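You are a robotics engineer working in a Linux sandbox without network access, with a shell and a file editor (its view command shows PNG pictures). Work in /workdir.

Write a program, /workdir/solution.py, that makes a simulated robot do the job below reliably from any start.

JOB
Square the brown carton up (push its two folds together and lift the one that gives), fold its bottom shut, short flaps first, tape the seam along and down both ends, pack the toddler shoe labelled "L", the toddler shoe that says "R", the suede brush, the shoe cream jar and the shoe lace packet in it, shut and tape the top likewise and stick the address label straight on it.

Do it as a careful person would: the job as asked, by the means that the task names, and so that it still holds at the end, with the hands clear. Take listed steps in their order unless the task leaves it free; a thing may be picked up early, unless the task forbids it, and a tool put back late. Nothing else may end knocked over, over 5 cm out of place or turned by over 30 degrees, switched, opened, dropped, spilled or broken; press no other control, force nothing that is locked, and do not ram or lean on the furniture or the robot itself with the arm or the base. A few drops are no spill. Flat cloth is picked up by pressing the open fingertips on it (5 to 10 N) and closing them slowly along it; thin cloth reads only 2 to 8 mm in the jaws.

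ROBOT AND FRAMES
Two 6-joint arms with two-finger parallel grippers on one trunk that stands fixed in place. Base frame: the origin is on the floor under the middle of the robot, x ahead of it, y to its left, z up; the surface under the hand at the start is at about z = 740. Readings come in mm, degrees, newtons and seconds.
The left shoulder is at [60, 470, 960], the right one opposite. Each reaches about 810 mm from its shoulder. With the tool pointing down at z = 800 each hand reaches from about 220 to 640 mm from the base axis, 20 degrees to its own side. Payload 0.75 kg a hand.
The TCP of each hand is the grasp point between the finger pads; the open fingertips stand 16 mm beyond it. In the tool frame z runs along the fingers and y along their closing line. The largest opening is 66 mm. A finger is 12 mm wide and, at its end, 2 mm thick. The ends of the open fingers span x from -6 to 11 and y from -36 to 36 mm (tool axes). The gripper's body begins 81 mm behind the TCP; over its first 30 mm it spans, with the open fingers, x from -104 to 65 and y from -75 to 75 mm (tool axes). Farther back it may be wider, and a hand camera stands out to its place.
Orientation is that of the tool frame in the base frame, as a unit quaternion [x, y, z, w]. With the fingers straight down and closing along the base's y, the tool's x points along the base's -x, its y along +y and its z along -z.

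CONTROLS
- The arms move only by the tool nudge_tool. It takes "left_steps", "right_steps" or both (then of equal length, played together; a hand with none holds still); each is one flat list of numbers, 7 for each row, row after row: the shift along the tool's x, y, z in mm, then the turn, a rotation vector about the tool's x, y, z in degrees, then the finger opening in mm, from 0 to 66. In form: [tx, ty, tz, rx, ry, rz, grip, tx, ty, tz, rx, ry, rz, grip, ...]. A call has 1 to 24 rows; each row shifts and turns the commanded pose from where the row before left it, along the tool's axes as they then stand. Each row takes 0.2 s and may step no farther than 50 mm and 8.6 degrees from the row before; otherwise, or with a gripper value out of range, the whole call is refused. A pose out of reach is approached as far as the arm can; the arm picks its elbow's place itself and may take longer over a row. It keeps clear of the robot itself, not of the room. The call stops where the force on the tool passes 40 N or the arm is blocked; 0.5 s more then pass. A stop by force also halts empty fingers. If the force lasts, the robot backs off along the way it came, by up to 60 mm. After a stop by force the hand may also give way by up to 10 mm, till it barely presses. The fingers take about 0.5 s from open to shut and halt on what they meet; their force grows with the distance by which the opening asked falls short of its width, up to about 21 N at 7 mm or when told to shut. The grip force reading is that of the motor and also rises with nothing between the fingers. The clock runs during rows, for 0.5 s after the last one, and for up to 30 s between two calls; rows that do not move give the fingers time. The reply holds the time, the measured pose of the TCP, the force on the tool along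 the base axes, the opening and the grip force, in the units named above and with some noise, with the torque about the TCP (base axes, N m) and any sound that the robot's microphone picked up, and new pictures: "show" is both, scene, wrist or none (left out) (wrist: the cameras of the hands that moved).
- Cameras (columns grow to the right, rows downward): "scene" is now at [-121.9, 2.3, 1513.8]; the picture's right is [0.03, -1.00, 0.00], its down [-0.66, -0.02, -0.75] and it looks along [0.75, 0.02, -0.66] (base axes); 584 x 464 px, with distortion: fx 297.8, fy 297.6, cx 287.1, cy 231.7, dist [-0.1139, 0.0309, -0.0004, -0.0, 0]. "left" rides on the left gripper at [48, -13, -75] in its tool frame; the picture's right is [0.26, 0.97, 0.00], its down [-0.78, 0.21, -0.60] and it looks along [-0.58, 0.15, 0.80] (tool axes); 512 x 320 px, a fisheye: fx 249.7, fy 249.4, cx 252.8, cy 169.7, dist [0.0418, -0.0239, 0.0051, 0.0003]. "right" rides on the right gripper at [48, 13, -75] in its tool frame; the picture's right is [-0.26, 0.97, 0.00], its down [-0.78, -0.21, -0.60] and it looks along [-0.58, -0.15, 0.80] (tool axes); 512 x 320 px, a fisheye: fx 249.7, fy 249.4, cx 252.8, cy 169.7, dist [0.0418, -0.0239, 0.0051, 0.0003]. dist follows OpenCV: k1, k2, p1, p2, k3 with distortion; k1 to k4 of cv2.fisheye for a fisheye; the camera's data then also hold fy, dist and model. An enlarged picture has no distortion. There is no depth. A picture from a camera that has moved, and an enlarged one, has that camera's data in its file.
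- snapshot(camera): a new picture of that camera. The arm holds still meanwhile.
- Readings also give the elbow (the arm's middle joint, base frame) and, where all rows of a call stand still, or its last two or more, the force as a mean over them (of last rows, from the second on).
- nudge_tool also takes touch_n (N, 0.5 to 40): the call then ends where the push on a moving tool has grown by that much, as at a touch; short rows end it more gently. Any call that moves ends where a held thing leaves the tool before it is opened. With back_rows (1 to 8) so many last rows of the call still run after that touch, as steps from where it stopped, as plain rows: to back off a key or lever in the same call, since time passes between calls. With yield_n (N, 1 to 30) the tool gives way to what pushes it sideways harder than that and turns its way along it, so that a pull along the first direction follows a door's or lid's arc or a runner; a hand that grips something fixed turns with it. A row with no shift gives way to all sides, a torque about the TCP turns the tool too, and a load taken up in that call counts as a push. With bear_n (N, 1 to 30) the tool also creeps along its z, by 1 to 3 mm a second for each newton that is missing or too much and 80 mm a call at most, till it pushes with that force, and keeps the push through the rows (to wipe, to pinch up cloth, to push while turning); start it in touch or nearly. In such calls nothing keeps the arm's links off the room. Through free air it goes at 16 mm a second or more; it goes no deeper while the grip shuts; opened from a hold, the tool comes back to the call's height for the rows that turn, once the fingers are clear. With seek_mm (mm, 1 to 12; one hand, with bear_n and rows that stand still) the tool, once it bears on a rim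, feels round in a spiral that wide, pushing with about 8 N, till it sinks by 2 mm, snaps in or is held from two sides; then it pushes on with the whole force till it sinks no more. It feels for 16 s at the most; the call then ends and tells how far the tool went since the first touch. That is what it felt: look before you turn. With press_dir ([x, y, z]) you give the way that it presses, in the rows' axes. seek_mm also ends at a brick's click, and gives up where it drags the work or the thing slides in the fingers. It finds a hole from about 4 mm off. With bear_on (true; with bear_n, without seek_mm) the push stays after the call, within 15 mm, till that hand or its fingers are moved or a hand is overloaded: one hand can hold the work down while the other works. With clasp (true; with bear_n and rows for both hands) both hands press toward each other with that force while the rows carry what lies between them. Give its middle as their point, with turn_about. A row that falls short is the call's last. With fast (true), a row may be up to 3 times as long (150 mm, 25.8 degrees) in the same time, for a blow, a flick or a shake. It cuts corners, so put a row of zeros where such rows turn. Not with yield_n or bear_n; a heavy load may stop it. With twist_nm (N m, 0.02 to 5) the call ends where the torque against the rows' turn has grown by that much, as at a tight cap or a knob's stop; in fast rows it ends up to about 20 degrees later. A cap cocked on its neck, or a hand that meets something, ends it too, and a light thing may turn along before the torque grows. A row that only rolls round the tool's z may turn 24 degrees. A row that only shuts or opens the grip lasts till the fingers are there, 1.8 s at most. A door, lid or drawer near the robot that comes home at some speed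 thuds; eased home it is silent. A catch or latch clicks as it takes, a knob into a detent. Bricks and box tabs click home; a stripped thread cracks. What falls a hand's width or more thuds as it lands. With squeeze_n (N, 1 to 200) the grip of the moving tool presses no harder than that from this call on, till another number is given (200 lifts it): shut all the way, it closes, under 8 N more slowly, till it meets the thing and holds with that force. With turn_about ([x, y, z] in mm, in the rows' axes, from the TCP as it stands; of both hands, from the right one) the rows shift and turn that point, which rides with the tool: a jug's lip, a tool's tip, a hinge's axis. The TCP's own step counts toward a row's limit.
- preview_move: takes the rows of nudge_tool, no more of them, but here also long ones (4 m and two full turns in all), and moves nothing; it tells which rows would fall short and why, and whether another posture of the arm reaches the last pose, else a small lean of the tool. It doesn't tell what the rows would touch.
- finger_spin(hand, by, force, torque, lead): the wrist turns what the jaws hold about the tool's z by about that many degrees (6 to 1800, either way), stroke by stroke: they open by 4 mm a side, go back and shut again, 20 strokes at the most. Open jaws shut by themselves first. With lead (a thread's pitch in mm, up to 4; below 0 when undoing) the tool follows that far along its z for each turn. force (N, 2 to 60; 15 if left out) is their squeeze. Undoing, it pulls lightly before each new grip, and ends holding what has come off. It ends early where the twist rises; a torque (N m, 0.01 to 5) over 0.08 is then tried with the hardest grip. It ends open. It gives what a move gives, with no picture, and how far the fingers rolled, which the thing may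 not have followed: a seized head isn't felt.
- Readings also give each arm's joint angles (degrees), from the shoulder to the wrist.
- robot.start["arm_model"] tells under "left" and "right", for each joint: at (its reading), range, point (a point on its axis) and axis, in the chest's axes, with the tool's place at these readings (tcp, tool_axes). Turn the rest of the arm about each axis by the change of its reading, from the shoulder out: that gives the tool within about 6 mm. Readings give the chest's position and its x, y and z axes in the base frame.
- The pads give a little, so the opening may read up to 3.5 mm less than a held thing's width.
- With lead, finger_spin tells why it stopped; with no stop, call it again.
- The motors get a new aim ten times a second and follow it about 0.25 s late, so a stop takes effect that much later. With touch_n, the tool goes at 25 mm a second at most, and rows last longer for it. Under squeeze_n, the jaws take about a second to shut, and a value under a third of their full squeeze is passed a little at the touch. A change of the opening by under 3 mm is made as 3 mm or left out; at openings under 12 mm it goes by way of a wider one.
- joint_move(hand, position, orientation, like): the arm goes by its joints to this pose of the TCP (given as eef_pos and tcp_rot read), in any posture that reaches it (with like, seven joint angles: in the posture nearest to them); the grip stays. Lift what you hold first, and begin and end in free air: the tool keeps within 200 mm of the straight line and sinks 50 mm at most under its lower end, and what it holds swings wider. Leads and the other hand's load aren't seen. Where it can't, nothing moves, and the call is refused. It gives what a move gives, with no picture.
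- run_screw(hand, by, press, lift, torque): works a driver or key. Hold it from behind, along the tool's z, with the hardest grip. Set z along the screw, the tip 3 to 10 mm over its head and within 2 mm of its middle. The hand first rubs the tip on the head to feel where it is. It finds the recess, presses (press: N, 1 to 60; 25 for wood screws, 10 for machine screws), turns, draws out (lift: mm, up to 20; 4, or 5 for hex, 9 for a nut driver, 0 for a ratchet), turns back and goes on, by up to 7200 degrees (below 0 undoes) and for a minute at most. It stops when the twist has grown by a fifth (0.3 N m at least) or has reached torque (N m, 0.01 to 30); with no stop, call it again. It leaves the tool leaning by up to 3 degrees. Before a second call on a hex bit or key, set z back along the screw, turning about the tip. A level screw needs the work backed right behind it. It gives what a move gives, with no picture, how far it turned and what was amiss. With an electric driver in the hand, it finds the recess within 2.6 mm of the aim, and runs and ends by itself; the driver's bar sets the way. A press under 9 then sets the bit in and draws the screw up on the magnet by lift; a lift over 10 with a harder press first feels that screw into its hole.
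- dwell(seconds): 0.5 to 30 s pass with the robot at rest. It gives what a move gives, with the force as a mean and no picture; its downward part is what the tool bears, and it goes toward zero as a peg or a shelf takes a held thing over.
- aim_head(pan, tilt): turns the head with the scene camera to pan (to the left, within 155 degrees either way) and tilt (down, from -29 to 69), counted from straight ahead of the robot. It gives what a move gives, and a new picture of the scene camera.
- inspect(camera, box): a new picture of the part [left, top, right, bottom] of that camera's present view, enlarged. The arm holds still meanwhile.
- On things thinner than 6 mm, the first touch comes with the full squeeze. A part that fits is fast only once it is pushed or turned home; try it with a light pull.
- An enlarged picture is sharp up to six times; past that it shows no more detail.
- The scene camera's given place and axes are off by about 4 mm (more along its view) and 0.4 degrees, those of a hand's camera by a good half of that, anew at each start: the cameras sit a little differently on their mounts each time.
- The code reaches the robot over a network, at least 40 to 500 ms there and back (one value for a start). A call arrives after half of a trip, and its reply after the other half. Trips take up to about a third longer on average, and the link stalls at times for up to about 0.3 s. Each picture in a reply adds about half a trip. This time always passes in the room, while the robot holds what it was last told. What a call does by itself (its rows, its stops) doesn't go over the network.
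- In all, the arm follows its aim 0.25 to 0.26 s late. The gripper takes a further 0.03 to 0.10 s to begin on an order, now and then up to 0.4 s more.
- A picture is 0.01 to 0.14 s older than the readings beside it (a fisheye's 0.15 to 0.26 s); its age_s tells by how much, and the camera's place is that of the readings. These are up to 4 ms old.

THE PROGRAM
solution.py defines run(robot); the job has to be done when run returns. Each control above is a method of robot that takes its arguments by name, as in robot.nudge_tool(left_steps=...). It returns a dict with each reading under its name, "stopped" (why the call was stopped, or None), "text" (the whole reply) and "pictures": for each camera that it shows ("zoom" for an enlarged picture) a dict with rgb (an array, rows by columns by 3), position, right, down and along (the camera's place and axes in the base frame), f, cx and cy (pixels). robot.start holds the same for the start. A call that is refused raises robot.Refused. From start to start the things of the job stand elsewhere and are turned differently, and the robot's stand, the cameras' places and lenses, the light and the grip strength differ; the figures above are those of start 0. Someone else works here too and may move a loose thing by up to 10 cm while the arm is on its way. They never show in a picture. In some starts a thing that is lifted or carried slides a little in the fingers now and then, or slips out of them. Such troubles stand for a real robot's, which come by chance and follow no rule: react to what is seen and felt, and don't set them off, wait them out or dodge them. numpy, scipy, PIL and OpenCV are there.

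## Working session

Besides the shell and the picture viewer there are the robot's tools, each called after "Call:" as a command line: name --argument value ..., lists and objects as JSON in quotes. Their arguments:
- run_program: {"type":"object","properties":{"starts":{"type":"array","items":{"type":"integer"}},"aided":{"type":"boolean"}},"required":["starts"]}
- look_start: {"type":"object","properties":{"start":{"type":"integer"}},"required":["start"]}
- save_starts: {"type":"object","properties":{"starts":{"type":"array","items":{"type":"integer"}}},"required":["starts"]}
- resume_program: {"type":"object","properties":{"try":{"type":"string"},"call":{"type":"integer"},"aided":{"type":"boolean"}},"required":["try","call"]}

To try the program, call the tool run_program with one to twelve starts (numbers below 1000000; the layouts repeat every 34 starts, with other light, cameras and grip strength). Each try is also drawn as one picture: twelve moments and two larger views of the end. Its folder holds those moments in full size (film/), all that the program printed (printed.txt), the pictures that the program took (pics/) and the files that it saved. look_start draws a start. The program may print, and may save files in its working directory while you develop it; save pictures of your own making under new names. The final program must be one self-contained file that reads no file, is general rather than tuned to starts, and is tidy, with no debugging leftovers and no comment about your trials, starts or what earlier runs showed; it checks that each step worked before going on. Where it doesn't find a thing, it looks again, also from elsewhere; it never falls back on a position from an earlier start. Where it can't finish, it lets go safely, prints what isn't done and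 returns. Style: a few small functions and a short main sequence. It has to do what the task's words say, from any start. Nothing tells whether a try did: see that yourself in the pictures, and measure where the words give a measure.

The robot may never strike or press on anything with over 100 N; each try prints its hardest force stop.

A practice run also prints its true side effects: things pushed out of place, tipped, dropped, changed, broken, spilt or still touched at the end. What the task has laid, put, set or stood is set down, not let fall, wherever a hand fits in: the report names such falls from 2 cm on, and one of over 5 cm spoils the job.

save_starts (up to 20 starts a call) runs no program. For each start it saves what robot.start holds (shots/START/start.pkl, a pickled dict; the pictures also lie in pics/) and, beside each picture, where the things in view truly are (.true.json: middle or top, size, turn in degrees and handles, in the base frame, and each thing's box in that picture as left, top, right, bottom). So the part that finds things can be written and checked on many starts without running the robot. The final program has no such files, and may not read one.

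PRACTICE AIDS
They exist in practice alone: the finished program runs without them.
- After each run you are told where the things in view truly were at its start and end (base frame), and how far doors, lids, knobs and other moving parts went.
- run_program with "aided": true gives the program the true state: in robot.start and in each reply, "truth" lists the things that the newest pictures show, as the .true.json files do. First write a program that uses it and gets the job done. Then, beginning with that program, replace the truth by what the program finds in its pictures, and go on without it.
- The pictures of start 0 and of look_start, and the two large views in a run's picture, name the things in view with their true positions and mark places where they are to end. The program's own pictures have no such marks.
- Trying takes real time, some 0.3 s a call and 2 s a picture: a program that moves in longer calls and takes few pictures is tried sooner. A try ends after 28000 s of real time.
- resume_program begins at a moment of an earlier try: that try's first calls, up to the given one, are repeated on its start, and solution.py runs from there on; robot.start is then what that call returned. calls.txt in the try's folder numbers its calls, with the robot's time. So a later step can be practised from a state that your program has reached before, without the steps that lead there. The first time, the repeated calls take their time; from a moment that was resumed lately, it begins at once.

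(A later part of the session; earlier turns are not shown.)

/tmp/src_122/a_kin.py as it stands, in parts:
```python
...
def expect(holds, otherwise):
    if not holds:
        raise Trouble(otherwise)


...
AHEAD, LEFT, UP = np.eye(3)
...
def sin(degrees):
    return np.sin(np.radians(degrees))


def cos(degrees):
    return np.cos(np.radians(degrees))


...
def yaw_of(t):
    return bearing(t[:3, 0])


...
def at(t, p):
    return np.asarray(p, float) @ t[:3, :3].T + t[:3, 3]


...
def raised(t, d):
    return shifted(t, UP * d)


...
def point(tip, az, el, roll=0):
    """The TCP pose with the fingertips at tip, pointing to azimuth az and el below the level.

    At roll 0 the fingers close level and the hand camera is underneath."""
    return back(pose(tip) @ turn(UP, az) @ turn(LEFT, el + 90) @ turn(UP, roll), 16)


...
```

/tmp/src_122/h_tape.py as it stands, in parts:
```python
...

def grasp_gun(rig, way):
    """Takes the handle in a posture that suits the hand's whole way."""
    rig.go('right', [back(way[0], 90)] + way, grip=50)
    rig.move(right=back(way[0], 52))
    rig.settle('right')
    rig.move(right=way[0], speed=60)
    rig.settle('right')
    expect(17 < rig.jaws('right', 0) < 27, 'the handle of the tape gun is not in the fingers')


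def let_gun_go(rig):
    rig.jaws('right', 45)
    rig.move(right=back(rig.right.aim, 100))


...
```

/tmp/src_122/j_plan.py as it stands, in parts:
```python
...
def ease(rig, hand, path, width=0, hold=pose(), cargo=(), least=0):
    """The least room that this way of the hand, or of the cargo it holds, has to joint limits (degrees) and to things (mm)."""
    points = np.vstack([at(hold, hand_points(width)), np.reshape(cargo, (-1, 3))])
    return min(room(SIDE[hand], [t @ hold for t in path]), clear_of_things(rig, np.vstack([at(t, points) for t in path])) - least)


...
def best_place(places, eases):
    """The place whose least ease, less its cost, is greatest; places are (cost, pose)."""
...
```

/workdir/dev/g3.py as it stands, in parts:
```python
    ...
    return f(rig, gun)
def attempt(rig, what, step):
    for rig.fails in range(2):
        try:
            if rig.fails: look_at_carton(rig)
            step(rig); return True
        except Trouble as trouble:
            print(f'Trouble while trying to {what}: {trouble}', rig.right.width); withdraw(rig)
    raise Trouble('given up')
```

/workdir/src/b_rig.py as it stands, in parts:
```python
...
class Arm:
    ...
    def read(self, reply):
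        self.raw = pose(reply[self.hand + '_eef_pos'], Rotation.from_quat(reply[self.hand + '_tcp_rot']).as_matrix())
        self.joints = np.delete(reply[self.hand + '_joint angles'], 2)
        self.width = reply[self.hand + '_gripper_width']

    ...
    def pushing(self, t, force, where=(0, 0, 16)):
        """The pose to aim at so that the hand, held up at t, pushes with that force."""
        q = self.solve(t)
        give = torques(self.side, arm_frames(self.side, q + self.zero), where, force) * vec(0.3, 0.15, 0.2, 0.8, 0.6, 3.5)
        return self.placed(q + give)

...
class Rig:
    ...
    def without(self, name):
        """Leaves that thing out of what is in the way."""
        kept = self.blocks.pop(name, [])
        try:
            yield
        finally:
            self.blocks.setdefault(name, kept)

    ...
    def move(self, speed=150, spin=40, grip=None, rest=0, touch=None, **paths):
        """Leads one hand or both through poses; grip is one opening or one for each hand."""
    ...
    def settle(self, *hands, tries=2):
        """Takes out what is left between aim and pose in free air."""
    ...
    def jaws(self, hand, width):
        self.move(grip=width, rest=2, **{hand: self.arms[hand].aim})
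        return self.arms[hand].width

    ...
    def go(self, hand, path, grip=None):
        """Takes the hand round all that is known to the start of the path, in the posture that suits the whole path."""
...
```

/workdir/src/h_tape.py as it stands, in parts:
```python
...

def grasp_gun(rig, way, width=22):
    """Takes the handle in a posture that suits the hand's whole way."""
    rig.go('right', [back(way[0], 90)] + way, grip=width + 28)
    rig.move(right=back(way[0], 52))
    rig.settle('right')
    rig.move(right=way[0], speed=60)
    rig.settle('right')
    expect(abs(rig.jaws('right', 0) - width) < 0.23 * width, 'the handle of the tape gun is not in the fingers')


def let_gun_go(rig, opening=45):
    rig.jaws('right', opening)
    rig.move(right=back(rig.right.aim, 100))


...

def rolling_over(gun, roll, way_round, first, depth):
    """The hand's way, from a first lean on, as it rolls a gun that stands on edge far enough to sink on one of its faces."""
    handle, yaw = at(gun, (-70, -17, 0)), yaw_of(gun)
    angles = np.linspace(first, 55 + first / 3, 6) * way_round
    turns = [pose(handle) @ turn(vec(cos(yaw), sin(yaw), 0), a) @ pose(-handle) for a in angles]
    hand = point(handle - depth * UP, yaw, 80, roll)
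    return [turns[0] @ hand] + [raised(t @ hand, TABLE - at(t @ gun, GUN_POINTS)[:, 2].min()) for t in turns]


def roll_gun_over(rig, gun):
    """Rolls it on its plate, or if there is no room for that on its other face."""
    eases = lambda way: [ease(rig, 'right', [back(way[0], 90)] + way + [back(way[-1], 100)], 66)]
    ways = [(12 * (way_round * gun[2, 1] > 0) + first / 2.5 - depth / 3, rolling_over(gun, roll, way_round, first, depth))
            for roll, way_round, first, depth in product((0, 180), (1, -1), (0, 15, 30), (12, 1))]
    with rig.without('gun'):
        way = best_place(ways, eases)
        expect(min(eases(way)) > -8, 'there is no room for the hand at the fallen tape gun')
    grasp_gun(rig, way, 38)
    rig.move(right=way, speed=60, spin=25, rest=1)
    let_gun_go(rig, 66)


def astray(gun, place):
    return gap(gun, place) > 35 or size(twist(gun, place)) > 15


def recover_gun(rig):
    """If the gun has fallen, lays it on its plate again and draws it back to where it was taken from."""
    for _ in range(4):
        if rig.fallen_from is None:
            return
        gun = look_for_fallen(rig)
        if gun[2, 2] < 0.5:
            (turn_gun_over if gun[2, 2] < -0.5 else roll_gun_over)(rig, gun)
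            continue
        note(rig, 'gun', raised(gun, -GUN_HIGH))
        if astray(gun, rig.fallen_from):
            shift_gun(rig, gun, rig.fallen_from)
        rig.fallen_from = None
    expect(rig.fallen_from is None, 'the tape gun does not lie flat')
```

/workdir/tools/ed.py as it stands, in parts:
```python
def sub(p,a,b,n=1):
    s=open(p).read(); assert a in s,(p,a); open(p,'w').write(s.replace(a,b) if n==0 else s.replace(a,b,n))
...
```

```bash
cd /workdir/src; cp h_tape.py /tmp/h_tape_roll.py; grep -n "^def point" -A8 a_kin.py; cat > /tmp/e1.py <<'E'
exec(open('/workdir/tools/ed.py').read())
s=open('h_tape.py').read()
a=s.index('def rolling_over('); b=s.index('def astray(')
s=s[:a]+'''def lay_gun_down(rig, gun):
    """Tips a gun that stands on its roll on to its plate, by the fingertips drawn across the top of the roll."""
    top, keys = at(gun, (36, 7.5, 0)) + 53 * UP, ((43, 70), (43, 0), (-20, 4), (-45, 4), (-45, 70))
    ways = [(abs(lean - 70) / 5, [point(top + d * gun[:3, 2] + h * UP, yaw_of(gun) + 90, lean, roll) for d, h in keys])
            for lean, roll in product((85, 70, 55), (0, 90, 180, -90))]
    with rig.without('gun'):
        way = best_place(ways, lambda way: [ease(rig, 'right', way)])
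        expect(ease(rig, 'right', way) > -8, 'there is no room for the hand at the fallen tape gun')
    rig.go('right', way, grip=0)
    rig.settle('right')
    rig.move(right=way, speed=45)


'''+s[b:]
open('h_tape.py','w').write(s)
sub('h_tape.py', "abs(rig.jaws('right', 0) - width) < 0.23 * width,", "abs(rig.jaws('right', 0) - 22) < 5,")
sub('h_tape.py', "def grasp_gun(rig, way, width=22):", "def grasp_gun(rig, way):")
sub('h_tape.py', "grip=width + 28)", "grip=50)")
sub('h_tape.py', "def let_gun_go(rig, opening=45):\n    rig.jaws('right', opening)", "def let_gun_go(rig):\n    rig.jaws('right', 45)")
sub('h_tape.py', "else roll_gun_over)", "else lay_gun_down)")
E
python3 /tmp/e1.py; cd ..; python3 - <<'E'
s=open('dev/g3.py').read()
a=s.index('def roll_gun_over'); b=s.index('def attempt')
s=s[:a]+s[b:]
s=s.replace('roll_gun_over','lay_gun_down')
open('dev/g3.py','w').write(s)
E
python3 tools/mk.py u.py,g3.py 123_3422 tape1; diff /tmp/src_122/h_tape.py src/h_tape.py | head -80
```

```text
140:def point(tip, az, el, roll=0):
141-    """The TCP pose with the fingertips at tip, pointing to azimuth az and el below the level.
142-
143-    At roll 0 the fingers close level and the hand camera is underneath."""
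144-    return back(pose(tip) @ turn(UP, az) @ turn(LEFT, el + 90) @ turn(UP, roll), 16)
145-
146-
147-def box(frame, low, high):
148-    low, high = vec(*low), vec(*high)
123_start3422 call 190
95c95
<     expect(17 < rig.jaws('right', 0) < 27, 'the handle of the tape gun is not in the fingers')
---
>     expect(abs(rig.jaws('right', 0) - 22) < 5, 'the handle of the tape gun is not in the fingers')
111a112,122
> def gun_parts(view):
>     """Handle, roll and hub, each with the image in which it stands out."""
>     r, g, b = cv2.split(cv2.GaussianBlur(view.rgb, (0, 0), 0.8) + np.float32(12))
>     red, vivid = np.clip(3 * (r - g) / (r + g) - 0.4, 0, 1), np.clip(2.5 * (r - b) / (r + b) - 0.3, 0, 1)
>     return (HANDLE, red), (prism(circle(36.5, 9, 55), -24, 24), vivid), (prism(circle(36.5, 9, 38), 24), red)
> 
> 
> def gun_held(rig):
>     return rig.right.grip == 0 and rig.right.width > 15
> 
> 
113c124
<     """Notes how the hand holds the gun, by the outlines of handle, hub and roll in its camera: the handle slides and pivots."""
---
>     """Notes how the hand holds the gun, by its outlines in the hand's camera: the handle slides and pivots."""
116,118d126
<     r, g, b = cv2.split(cv2.GaussianBlur(view.rgb, (0, 0), 0.8) + np.float32(12))
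<     red, vivid = np.clip(3 * (r - g) / (r + g) - 0.4, 0, 1), np.clip(2.5 * (r - b) / (r + b) - 0.3, 0, 1)
<     parts = (HANDLE, red), (prism(circle(36.5, 9, 38), 24), red), (prism(circle(36.5, 9, 55), -24, 24), vivid)
121,122c129,130
<     gun, fitting = fit_outlines(view, parts, placed, np.zeros(5), (14, 9, 5, 3, 2, 1.5), 3)
<     expect(rig.right.width > 15 and fitting > 0.3, 'the tape gun is not in the fingers')
---
>     gun, fitting = fit_outlines(view, gun_parts(view), placed, np.zeros(5), (14, 9, 5, 3, 2, 1.5), 3)
>     expect(gun_held(rig) and fitting > 0.3, 'the tape gun is not in the fingers')
144a153,154
>         if not gun_held(rig):
>             raise
149a160
>     expect(gun_held(rig), 'the tape gun is not in the fingers')
155,156c166,168
<     """Sets the gun down nose first where it came from."""
<     if rig.right.grip == 0 and rig.right.width > 15:
---
>     """Sets the gun down nose first where it came from, or notes that it has fallen."""
>     try:
>         expect(gun_held(rig), 'the tape gun is not in the fingers')
160a173,177
>     except Trouble:
>         if gun_held(rig):
>             raise
>         print('The tape gun has slipped out of the fingers.')
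>         rig.fallen_from = gun
162c179,180
<     let_gun_go(rig)
---
>     with suppress(Refusal):
>         let_gun_go(rig)
236a255,359
> 
> 
> 
> # ---------------------------------------------------------------- a gun that has fallen
> 
> def resting(roll, pitch):
>     attitude = turn(LEFT, pitch) @ turn(AHEAD, roll)
>     return raised(attitude, -at(attitude, GUN_POINTS[GUN_POINTS[:, 0] > -25])[:, 2].min())
> 
> 
> NOSE = prism([(60, -50), (60, 10), (150, -45), (150, -62)], -28, 20)
> RESTS = resting(0, 0), resting(180, 0), resting(-90, -21), resting(-90, -33)
> 
> 
> def find_fallen(rig, view, x, y, reach):
>     """The gun's pose in the way of resting that fits best near that place, and how sure that is."""
>     (handle, red), (tape, _), _ = gun_parts(view)
>     like, edges = likeness(on_table(rig, view), 'gun', vec(x, y, TABLE))
>     found = []
>     for rest in RESTS:
>         shape = [at(rest, body) for body in (handle, tape, NOSE)]
>         for fill, guess in likely_places(view, like, shape, (x - reach, x + reach, y - reach, y + reach), range(-90, 91, 6))[:2]:
>             place, share = fit_shape(view, edges, shape, guess)
>             along_handle = view.project(at(place @ rest, shell((-145, -19, -2), (-45, -15, 2), 9)))
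>             found.append((place @ rest, fill * share * (0.1 + np.nanmean(np.r_[0, view.sample(red, along_handle)]))))
>     return max(found, key=lambda f: f[1])
```

Call:
resume_program --try "123_start3422" --call 190 --aided true

```text
start 3422: the program ran to its end; ended at 453 s after 49 calls; force stops 2, the hardest at 40 N; side effects: none; picture: runs/137_start3422/film.png
truly, at the start (base frame, mm): brown carton middle [406.0, 71.0, 742.0], turned -89.0 degrees; toddler shoe middle [349.0, 369.0, 762.0], turned -9.0 degrees; brown carton inside top [362.0, 70.0, 828.0], turned -89.0 degrees; toddler shoe middle [366.0, 276.0, 762.0], turned 0.0 degrees; suede brush middle [504.0, 261.0, 754.0], turned -102.0 degrees; shoe cream jar middle [492.0, 434.0, 759.0], turned 140.0 degrees; shoe lace packet middle [605.0, 307.0, 751.0], turned 111.0 degrees; address label middle [601.0, -538.0, 815.0], turned -60.0 degrees; brown carton back bottom flap middle [316.0, -101.0, 752.0], turned to 0.0 degrees (shut 90.0, open 0.0); brown carton back wall middle [410.0, -99.0, 752.0], turned to 178.0 degrees (shut 90.0, open 0.0); brown carton front bottom flap middle [313.0, 69.0, 742.0], turned to 0.0 degrees (shut 90.0, open 0.0); brown carton left bottom flap middle [316.0, 104.0, 749.0], turned to 0.0 degrees (shut 90.0, open 0.0); brown carton left wall middle [406.0, 106.0, 749.0], turned to 2.0 degrees (shut 90.0, open 0.0); brown carton back top flap middle [504.0, -97.0, 752.0], turned to 0.0 degrees (shut 90.0, open 0.0); brown carton left top flap middle [496.0, 108.0, 749.0], turned to 0.0 degrees (shut 90.0, open 0.0); brown carton front top flap middle [500.0, 73.0, 742.0], turned to 0.0 degrees (shut 90.0, open 0.0)
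truly, at the end (base frame, mm): brown carton middle [346.0, -78.0, 876.0], turned -24.0 degrees; toddler shoe middle [349.0, 369.0, 762.0], turned -9.0 degrees; brown carton inside top [381.0, 1.0, 921.0], turned -24.0 degrees; toddler shoe middle [366.0, 276.0, 762.0], turned 0.0 degrees; suede brush middle [503.0, 265.0, 754.0], turned -103.0 degrees; shoe cream jar middle [492.0, 434.0, 759.0], turned 140.0 degrees; shoe lace packet middle [605.0, 307.0, 751.0], turned 111.0 degrees; address label middle [601.0, -538.0, 815.0], turned -60.0 degrees; red tape gun middle [352.0, -155.0, 787.0], turned -23.0 degrees; label feeder middle [624.0, -526.0, 777.0], turned -60.0 degrees; fan grille middle [448.0, 758.0, 752.0], turned -90.0 degrees
truly, parts that move: brown carton back bottom flap turns from 90 (shut) to 0 (open) degrees: 0 at the start, 0 to 90.3 on the way, 90.2 at the end; brown carton back wall turns from 90 (shut) to 0 (open) degrees: 178 at the start, 92.3 to 178 on the way, 92.3 at the end; brown carton front bottom flap turns from 90 (shut) to 0 (open) degrees: 0 at the start, 0 to 90.2 on the way, 90.2 at the end; brown carton left bottom flap turns from 90 (shut) to 0 (open) degrees: 0 at the start, 0 to 90 on the way, 89.9 at the end; brown carton left wall turns from 90 (shut) to 0 (open) degrees: 2 at the start, 2 to 87.7 on the way, 87.7 at the end; brown carton back top flap turns from 90 (shut) to 0 (open) degrees: 0 at the start, 0 to 1.5 on the way, 1.5 at the end; brown carton left top flap turns from 90 (shut) to 0 (open) degrees: 0 at the start, 0 to 0 on the way, 0 at the end; brown carton front top flap turns from 90 (shut) to 0 (open) degrees: 0 at the start, -10.2 to 1.2 on the way, -0.1 at the end
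```

```bash
cd /workdir; cut -c1-170 runs/137*/log.txt | head -150
```

```text
   n ['look_closely'] gun (506 -314 6) moved 0 err [-0.1  2.2  0.7]
  !! The tape gun has slipped out of the fingers.
   f ['_run_code', 'look_at_carton'] a 0.87 (377 -11 64) moved 5 err [0.4 2.1 0.1] [90 90 90 90] sh -2.9
   fallen [ 348. -153.  782.] -26 z 0.0 y -0.8 sure 0.18
   GUN  205 [352.0, -156.0, 787.0] -25.0 90
   fallen [ 354. -153.  789.] -23 z 0.0 y -0.9 sure 0.23
   GUN  211 [352.0, -156.0, 787.0] -25.0 90
   > lay_gun_down (353 -152 -23)
   #214 STOP ['recover_gun', 'dev_g', 'lay_gun_down', 'move'] stopped in row 8 (right hand): the force on the tool passed its limit at 40 N (the readings are from after t
  !! Trouble while trying to lay flat: stopped in row 8 (right hand): the force on the tool passed its limit at 40 N (the readings are from after the stop); the commanded
  !f ['_run_code', 'look_at_carton'] a 0.87 (381 0 66) moved 12 err [-0.6  4.1  0.8] [90 90 90 90] sh -2.9
   fallen [ 345. -152.  789.] -25 z 0.0 y -0.9 sure 0.21
   GUN  222 [352.0, -156.0, 787.0] -25.0 90
   fallen [ 356. -151.  782.] -28 z 0.0 y -0.8 sure 0.17
   GUN  224 [352.0, -156.0, 787.0] -25.0 90
   > lay_gun_down (355 -151 -28)
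   fallen [ 351. -154.  789.] -23 z 0.0 y -0.9 sure 0.18
   GUN  230 [352.0, -155.0, 787.0] -23.0 90
   fallen [ 352. -154.  789.] -22 z 0.0 y -0.9 sure 0.22
   GUN  232 [352.0, -155.0, 787.0] -23.0 90
   > lay_gun_down (352 -153 -22)
   #235 STOP ['recover_gun', 'dev_g', 'lay_gun_down', 'move'] stopped in row 8 (right hand): the force on the tool passed its limit at 40 N (the readings are from after t
  !! Trouble while trying to lay flat: stopped in row 8 (right hand): the force on the tool passed its limit at 40 N (the readings are from after the stop); the commanded
FAIL Trouble('given up') [('dev_main', 2549), ('attempt', 2558)]
== end call 239 t 453.1 real 118 cpu 4
```

```bash
cd /workdir/src; grep -n "def pushing" -A8 b_rig.py; grep -n "def densely" -A8 *.py; cat > /tmp/e1.py <<'E'
exec(open('/workdir/tools/ed.py').read())
s=open('h_tape.py').read()
a=s.index('def lay_gun_down('); b=s.index('def astray(')
s=s[:a]+'''def lay_gun_down(rig, gun):
    """Tips a gun that stands on its roll on to its plate: the fingertips press on the top of the roll and draw it over."""
    foot, across = at(gun, (36, 7.5, -26)) - 55 * UP, gun[:3, 2]
    tips = [foot + 108 * (cos(a) * UP - sin(a) * across) for a in range(-9, 52, 10)]
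    arcs = [(abs(lean - 75) / 5, [point(tip, yaw_of(gun) + 90, lean, roll) for tip in tips])
            for lean, roll in product((90, 75, 60, 45), (0, 90, 180, -90))]
    eases = lambda arc: [ease(rig, 'right', [raised(arc[0], 60), raised(arc[0], 30)] + arc + [raised(arc[-1], 70)])]
    with rig.without('gun'):
        arc = best_place(arcs, eases)
        expect(min(eases(arc)) > -3, 'there is no room for the hand at the fallen tape gun')
    rig.go('right', [raised(arc[0], 60)] + arc, grip=0)
    rig.settle('right')
    rig.move(right=[rig.right.pushing(t, -7 * UP) for t in arc] + [raised(arc[-1], 70)], speed=45)


'''+s[b:]
open('h_tape.py','w').write(s)
E
python3 /tmp/e1.py; cd ..; python3 tools/mk.py u.py,g3.py 123_3422 tape1
```

```text
64:    def pushing(self, t, force, where=(0, 0, 16)):
65-        """The pose to aim at so that the hand, held up at t, pushes with that force."""
66-        q = self.solve(t)
67-        give = torques(self.side, arm_frames(self.side, q + self.zero), where, force) * vec(0.3, 0.15, 0.2, 0.8, 0.6, 3.5)
68-        return self.placed(q + give)
69-
70-    def rows_to(self, goal, n):
71-        rows = []
72-        for k in range(n, 0, -1):
a_kin.py:136:def densely(poses, n=3):
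a_kin.py-137-    return [blend(a, b, s) for a, b in zip(poses, poses[1:]) for s in np.arange(n) / n] + [poses[-1]]
a_kin.py-138-
a_kin.py-139-
a_kin.py-140-def point(tip, az, el, roll=0):
a_kin.py-141-    """The TCP pose with the fingertips at tip, pointing to azimuth az and el below the level.
a_kin.py-142-
a_kin.py-143-    At roll 0 the fingers close level and the hand camera is underneath."""
a_kin.py-144-    return back(pose(tip) @ turn(UP, az) @ turn(LEFT, el + 90) @ turn(UP, roll), 16)
123_start3422 call 190
```

Call:
resume_program --try "123_start3422" --call 190 --aided true

```text
start 3422: the program ran to its end; ended at 548 s after 94 calls; force stops 0; side effects: none; picture: runs/138_start3422/film.png
truly, at the start (base frame, mm): brown carton middle [406.0, 71.0, 742.0], turned -89.0 degrees; toddler shoe middle [349.0, 369.0, 762.0], turned -9.0 degrees; brown carton inside top [362.0, 70.0, 828.0], turned -89.0 degrees; toddler shoe middle [366.0, 276.0, 762.0], turned 0.0 degrees; suede brush middle [504.0, 261.0, 754.0], turned -102.0 degrees; shoe cream jar middle [492.0, 434.0, 759.0], turned 140.0 degrees; shoe lace packet middle [605.0, 307.0, 751.0], turned 111.0 degrees; address label middle [601.0, -538.0, 815.0], turned -60.0 degrees; brown carton back bottom flap middle [316.0, -101.0, 752.0], turned to 0.0 degrees (shut 90.0, open 0.0); brown carton back wall middle [410.0, -99.0, 752.0], turned to 178.0 degrees (shut 90.0, open 0.0); brown carton front bottom flap middle [313.0, 69.0, 742.0], turned to 0.0 degrees (shut 90.0, open 0.0); brown carton left bottom flap middle [316.0, 104.0, 749.0], turned to 0.0 degrees (shut 90.0, open 0.0); brown carton left wall middle [406.0, 106.0, 749.0], turned to 2.0 degrees (shut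 90.0, open 0.0); brown carton back top flap middle [504.0, -97.0, 752.0], turned to 0.0 degrees (shut 90.0, open 0.0); brown carton left top flap middle [496.0, 108.0, 749.0], turned to 0.0 degrees (shut 90.0, open 0.0); brown carton front top flap middle [500.0, 73.0, 742.0], turned to 0.0 degrees (shut 90.0, open 0.0)
truly, at the end (base frame, mm): brown carton middle [336.0, -50.0, 876.0], turned -18.0 degrees; toddler shoe middle [349.0, 369.0, 762.0], turned -9.0 degrees; brown carton inside top [362.0, 33.0, 921.0], turned -18.0 degrees; toddler shoe middle [366.0, 276.0, 762.0], turned 0.0 degrees; suede brush middle [503.0, 265.0, 754.0], turned -103.0 degrees; shoe cream jar middle [492.0, 434.0, 759.0], turned 140.0 degrees; shoe lace packet middle [605.0, 307.0, 751.0], turned 111.0 degrees; address label middle [601.0, -538.0, 815.0], turned -60.0 degrees; red tape gun middle [505.0, -313.0, 769.0], turned 6.0 degrees; brown carton back bottom flap middle [382.0, 72.0, 927.0], turned to 90.3 degrees (shut 90.0, open 0.0); brown carton back wall middle [395.0, 113.0, 876.0], turned to 92.3 degrees (shut 90.0, open 0.0); brown carton right bottom flap middle [441.0, 9.0, 923.0], turned to 90.0 degrees (shut 90.0, open 0.0); label feeder middle [624.0, -526.0, 777.0], turned -60.0 degrees; brown carton left bottom flap middle [290.0, 54.0, 923.0], turned to 90.0 degrees (shut 90.0, open 0.0); brown carton front bottom flap middle [349.0, -9.0, 927.0], turned to 90.2 degrees (shut 90.0, open 0.0); brown carton right wall middle [482.0, -6.0, 876.0], turned to 87.7 degrees (shut 90.0, open 0.0)
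truly, parts that move: brown carton back bottom flap turns from 90 (shut) to 0 (open) degrees: 0 at the start, 0 to 90.3 on the way, 90.3 at the end; brown carton back wall turns from 90 (shut) to 0 (open) degrees: 178 at the start, 92.3 to 178 on the way, 92.3 at the end; brown carton front bottom flap turns from 90 (shut) to 0 (open) degrees: 0 at the start, 0 to 90.2 on the way, 90.2 at the end; brown carton left bottom flap turns from 90 (shut) to 0 (open) degrees: 0 at the start, 0 to 90 on the way, 90 at the end; brown carton left wall turns from 90 (shut) to 0 (open) degrees: 2 at the start, 2 to 87.7 on the way, 87.7 at the end; brown carton back top flap turns from 90 (shut) to 0 (open) degrees: 0 at the start, 0 to 1.4 on the way, 1.4 at the end; brown carton left top flap turns from 90 (shut) to 0 (open) degrees: 0 at the start, 0 to 0 on the way, 0 at the end; brown carton front top flap turns from 90 (shut) to 0 (open) degrees: 0 at the start, 0 to 1.2 on the way, 0.9 at the end
```

```bash
cd /workdir; cut -c1-170 runs/138*/log.txt | head -150
```

```text
   n ['look_closely'] gun (506 -315 6) moved 0 err [-0.3  2.   0.8]
  !! The tape gun has slipped out of the fingers.
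  !f ['_run_code', 'look_at_carton'] a 0.86 (363 33 73) moved 51 err [0.9 3.6 0.7] [90 90 90 90] sh -3.0
   fallen [ 382. -140.  768.] 2 z -1.0 y 0.0 sure 0.16
   GUN  205 [379.0, -140.0, 767.0] 4.0 176
   fallen [ 380. -141.  768.] 4 z -1.0 y 0.0 sure 0.19
   GUN  211 [379.0, -140.0, 767.0] 4.0 176
   > turn_gun_over (379 -140 4)
   #226 STOP ['dev_g', 'turn_gun_over', 'let_go', 'move'] stopped in row 7 (right hand): the force on the tool changed by as much as was asked; the commanded pose now lie
   ~ [1 -1 -1 1]
   fallen [ 460. -313.  768.] 7 z 1.0 y 0.0 sure 0.25
   GUN  230 [458.0, -313.0, 769.0] 6.0 0
   fallen [ 457. -311.  768.] 7 z 1.0 y 0.0 sure 0.28
   GUN  234 [458.0, -313.0, 769.0] 6.0 0
  !n ['recover_gun'] gun (457 -311 7) moved 49 err [-0.5  2.   1.2]
   > shift_gun (457 -311 7) (506 -315 6)
   ~ 
  !n ['shift_gun'] gun (506 -315 6) moved 49 err [ 1.5 -0.2  0.8]
   n ['look_closely'] gun (504 -312 6) moved 3 err [-0.3  2.3  1.1]
recovered True
== r call 245 t 467.5 real 107 cpu 3
   n ['look_closely'] gun (504 -313 6) moved 0 err [-0.5  1.8  1.1]
  !! The tape gun has slipped out of the fingers.
   ~ [0 0 -1 0]
   f ['_run_code', 'look_at_carton'] a 0.88 (364 32 73) moved 0 err [0.8 3.4 0.6] [90 90 90 90] sh -3.0
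   fallen [ 364. -190.  789.] -29 z 0.0 y -0.9 sure 0.28
   GUN  260 [371.0, -196.0, 789.0] -30.0 90
   fallen [ 363. -189.  789.] -29 z 0.0 y -0.9 sure 0.20
   GUN  266 [371.0, -196.0, 789.0] -30.0 90
   > lay_gun_down (362 -188 -29)
   fallen [ 342. -269.  768.] -36 z 1.0 y 0.0 sure 0.14
   GUN  269 [339.0, -270.0, 769.0] -36.0 0
   fallen [ 339. -268.  768.] -35 z 1.0 y 0.0 sure 0.27
   GUN  273 [339.0, -270.0, 769.0] -36.0 0
  !n ['recover_gun'] gun (338 -267 -35) moved 171 err [-1.5  1.9  1.3]
   > shift_gun (338 -267 -35) (504 -313 6)
   ~ 
  !n ['shift_gun'] gun (504 -313 6) moved 171 err [-0.7 -0.2  0.1]
   n ['look_closely'] gun (503 -310 6) moved 2 err [-0.9  2.2  0.3]
recovered True
== r call 284 t 548.0 real 183 cpu 6
== end call 284 t 548.0 real 183 cpu 6
```

```bash
cd /workdir; python3 - <<'E'
import re
s=open('src/h_tape.py').read()
s=re.sub(r'\n{4,}', '\n\n\n', s)
open('src/h_tape.py','w').write(s)
E
python3 tools/mk.py final; python3 tools/unused.py; awk 'length>135' solution.py | wc -l; awk '{ if (length>m) m=length } END {print m, NR}' solution.py; grep -n "print(\|open(\|pickle\|truth\|log(" solution.py | cut -c1-150; python3 -c "import solution"; sed -n '/a gun that has fallen/,/^# ----.*pack/p' solution.py | head -120; diff /tmp/final_122.py solution.py | grep -c '^[<>]'; diff /tmp/src_122/f_track.py src/f_track.py; diff /tmp/src_122/k_main.py src/k_main.py
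```

```text
0
131 2376
979:        light = np.log(cv2.GaussianBlur(view.rgb[..., 0] + np.float32(25), (0, 0), 1)) + brown / 2
1564:        print('The tape gun has slipped out of the fingers.')
1624:    channels = cv2.split(np.log(rgb + 10) - 0.35 * np.log(275 - rgb))
2351:            print(f'Trouble while trying to {what}: {trouble}')
2376:    print('Not done: ' + '; '.join(undone) if undone else 'All done.')
# ---------------------------------------------------------------- a gun that has fallen

def resting(roll, pitch):
    attitude = turn(LEFT, pitch) @ turn(AHEAD, roll)
    return raised(attitude, -at(attitude, GUN_POINTS[GUN_POINTS[:, 0] > -25])[:, 2].min())


NOSE = prism([(60, -50), (60, 10), (150, -45), (150, -62)], -28, 20)
RESTS = resting(0, 0), resting(180, 0), resting(-90, -21), resting(-90, -33)


def find_fallen(rig, view, x, y, reach):
    """The gun's pose in the way of resting that fits best near that place, and how sure that is."""
    (handle, red), (tape, _), _ = gun_parts(view)
    like, edges = likeness(on_table(rig, view), 'gun', vec(x, y, TABLE))
    found = []
    for rest in RESTS:
        shape = [at(rest, body) for body in (handle, tape, NOSE)]
        for fill, guess in likely_places(view, like, shape, (x - reach, x + reach, y - reach, y + reach), range(-90, 91, 6))[:2]:
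            place, share = fit_shape(view, edges, shape, guess)
            along_handle = view.project(at(place @ rest, shell((-145, -19, -2), (-45, -15, 2), 9)))
            found.append((place @ rest, fill * share * (0.1 + np.nanmean(np.r_[0, view.sample(red, along_handle)]))))
    return max(found, key=lambda f: f[1])


def look_for_fallen(rig):
    """Looks with the scene camera, then from close by where it seemed to be, and at need all over that side."""
    rig.park('right')
    gun, _ = find_fallen(rig, rig.zoom(vec(450, -350, TABLE + 30), 300), 450, -350, 240)
    rig.blocks['gun'] = gun_boxes(gun)
    for x, y in [gun[:2, 3]] + [(x, -y) for x, y in LOOKOUTS]:
        with suppress(Trouble):
            rig.go('right', [viewpoint(-1, vec(x, y, TABLE + 30), 280)], grip=66)
            gun, sure = find_fallen(rig, rig.snap('right'), x, y, 120)
            if sure > 0.09:
                rig.blocks['gun'] = gun_boxes(gun)
                return gun
    raise Trouble('the tape gun is not to be found')


def by_tail(gun, tip=0, lean=90, roll=0):
    """The hand on the handle's tail, round which the gun pivots as it is tipped on its nose."""
    level = spot(*gun[:2, 3], yaw_of(gun), GUN_HIGH)
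    tail = at(on_nose(level, tip, 0, -0.4 * tip), (-90, -17 * gun[2, 2], 0))
    return point(tail, yaw_of(gun), lean, roll) @ move_by(z=14)


def swinging_over(gun, goal, roll, way_round):
    """The hand's way: up till the gun hangs plumb, half round, and down along an arc that lays it on its other face."""
    upright, leaning = (pose(by_tail(goal)[:3, 3] + 250 * UP, by_tail(gun, 0, lean, roll)[:3, :3]) for lean in (90, 60))
    start, angle = by_tail(gun, 0, 90, roll), wrap(yaw_of(goal) - yaw_of(gun)) + 180 * way_round
    down = [raised(by_tail(goal, a, 85 - a / 2, roll + 180), 30 * (a > 70)) for a in range(80, 0, -10)]
    return [start, raised(start, 120), leaning] + [upright @ turn(UP, -a) for a in np.linspace(0, angle, 7)] + down


def turn_gun_over(rig, gun):
    def eases(way):
        yield room(-1, densely(way))
        yield clear_of_things(rig, at(pose(way[3][:3, 3]), shell((-90, -90, -250), (90, 90, 0)))) + 10
        yield clear_of_things(rig, np.vstack([at(t, hand_points(50)) for t in way])) + 8

    ways = [((pull + aside) / 30, swinging_over(gun, shifted(rig.fallen_from, (-pull, -aside, 0)), roll, way_round))
            for pull, aside, roll, way_round in product((0, 30, 60), (0, 30, 60), (0, 180), (1, -1))]
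    with rig.without('gun'):
        way = best_place(ways, eases)
    grasp_gun(rig, densely(way))
    rig.move(right=way, speed=80, spin=30, rest=1)
    let_go(rig, rig.right)
    let_gun_go(rig)


def lay_gun_down(rig, gun):
    """Tips a gun that stands on its roll on to its plate: the fingertips press on the top of the roll and draw it over."""
    foot, across = at(gun, (36, 7.5, -26)) - 55 * UP, gun[:3, 2]
    tips = [foot + 108 * (cos(a) * UP - sin(a) * across) for a in range(-9, 52, 10)]
    arcs = [(abs(lean - 75) / 5, [point(tip, yaw_of(gun) + 90, lean, roll) for tip in tips])
            for lean, roll in product((90, 75, 60, 45), (0, 90, 180, -90))]
    eases = lambda arc: [ease(rig, 'right', [raised(arc[0], 60), raised(arc[0], 30)] + arc + [raised(arc[-1], 70)])]
    with rig.without('gun'):
        arc = best_place(arcs, eases)
        expect(min(eases(arc)) > -3, 'there is no room for the hand at the fallen tape gun')
    rig.go('right', [raised(arc[0], 60)] + arc, grip=0)
    rig.settle('right')
    rig.move(right=[rig.right.pushing(t, -7 * UP) for t in arc] + [raised(arc[-1], 70)], speed=45)


def astray(gun, place):
    return gap(gun, place) > 35 or size(twist(gun, place)) > 15


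def recover_gun(rig):
    """If the gun has fallen, lays it on its plate again and draws it back to where it was taken from."""
    for _ in range(4):
        if rig.fallen_from is None:
            return
        gun = look_for_fallen(rig)
        if gun[2, 2] < 0.5:
            (turn_gun_over if gun[2, 2] < -0.5 else lay_gun_down)(rig, gun)
            continue
        note(rig, 'gun', raised(gun, -GUN_HIGH))
        if astray(gun, rig.fallen_from):
            shift_gun(rig, gun, rig.fallen_from)
        rig.fallen_from = None
    expect(rig.fallen_from is None, 'the tape gun does not lie flat')


# ---------------------------------------------------------------- packing
165
24,25c24,25
< def sightings(rig, view, kind, window, strictness=1):
<     """The poses of things of that kind on the table; what is in the carton or drawn on the leaflet does not count."""
---
> def on_table(rig, view):
>     """The view without what is in the carton or drawn on the leaflet."""
28c28,33
<     return [place for sure, place in find(view, kind, window) if sure > SURE[kind] * strictness]
---
>     return view
> 
> 
> def sightings(rig, view, kind, window, strictness=1):
>     """The poses of things of that kind on the table."""
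>     return [place for sure, place in find(on_table(rig, view), kind, window) if sure > SURE[kind] * strictness]
120a121
>     recover_gun(rig)
133a135
>     attempt(rig, 'lay the tape gun flat again', recover_gun)
209c211
<     astray = lambda gun: gap(gun, rig.gun_home) > 35 or size(twist(gun, rig.gun_home)) > 15
---
>     recover_gun(rig)
211c213
<     if astray(gun):
---
>     if astray(gun, rig.gun_home):
215c217
<         expect(not astray(shift_gun(rig, gun, goal)), 'the tape gun has not followed the hand')
---
>         expect(not astray(shift_gun(rig, gun, goal), rig.gun_home), 'the tape gun has not followed the hand')
```

```bash
cd /workdir; rm -rf __pycache__; cp solution.py /tmp/final_139.py; cp solution.py v/final_139.py; rm -rf /tmp/src_139; cp -r src /tmp/src_139; md5sum solution.py; ls runs | grep -c 'start68'
```

```text
efe1353fc2dfc98e58e51d0fbe4138c3  solution.py
0
```

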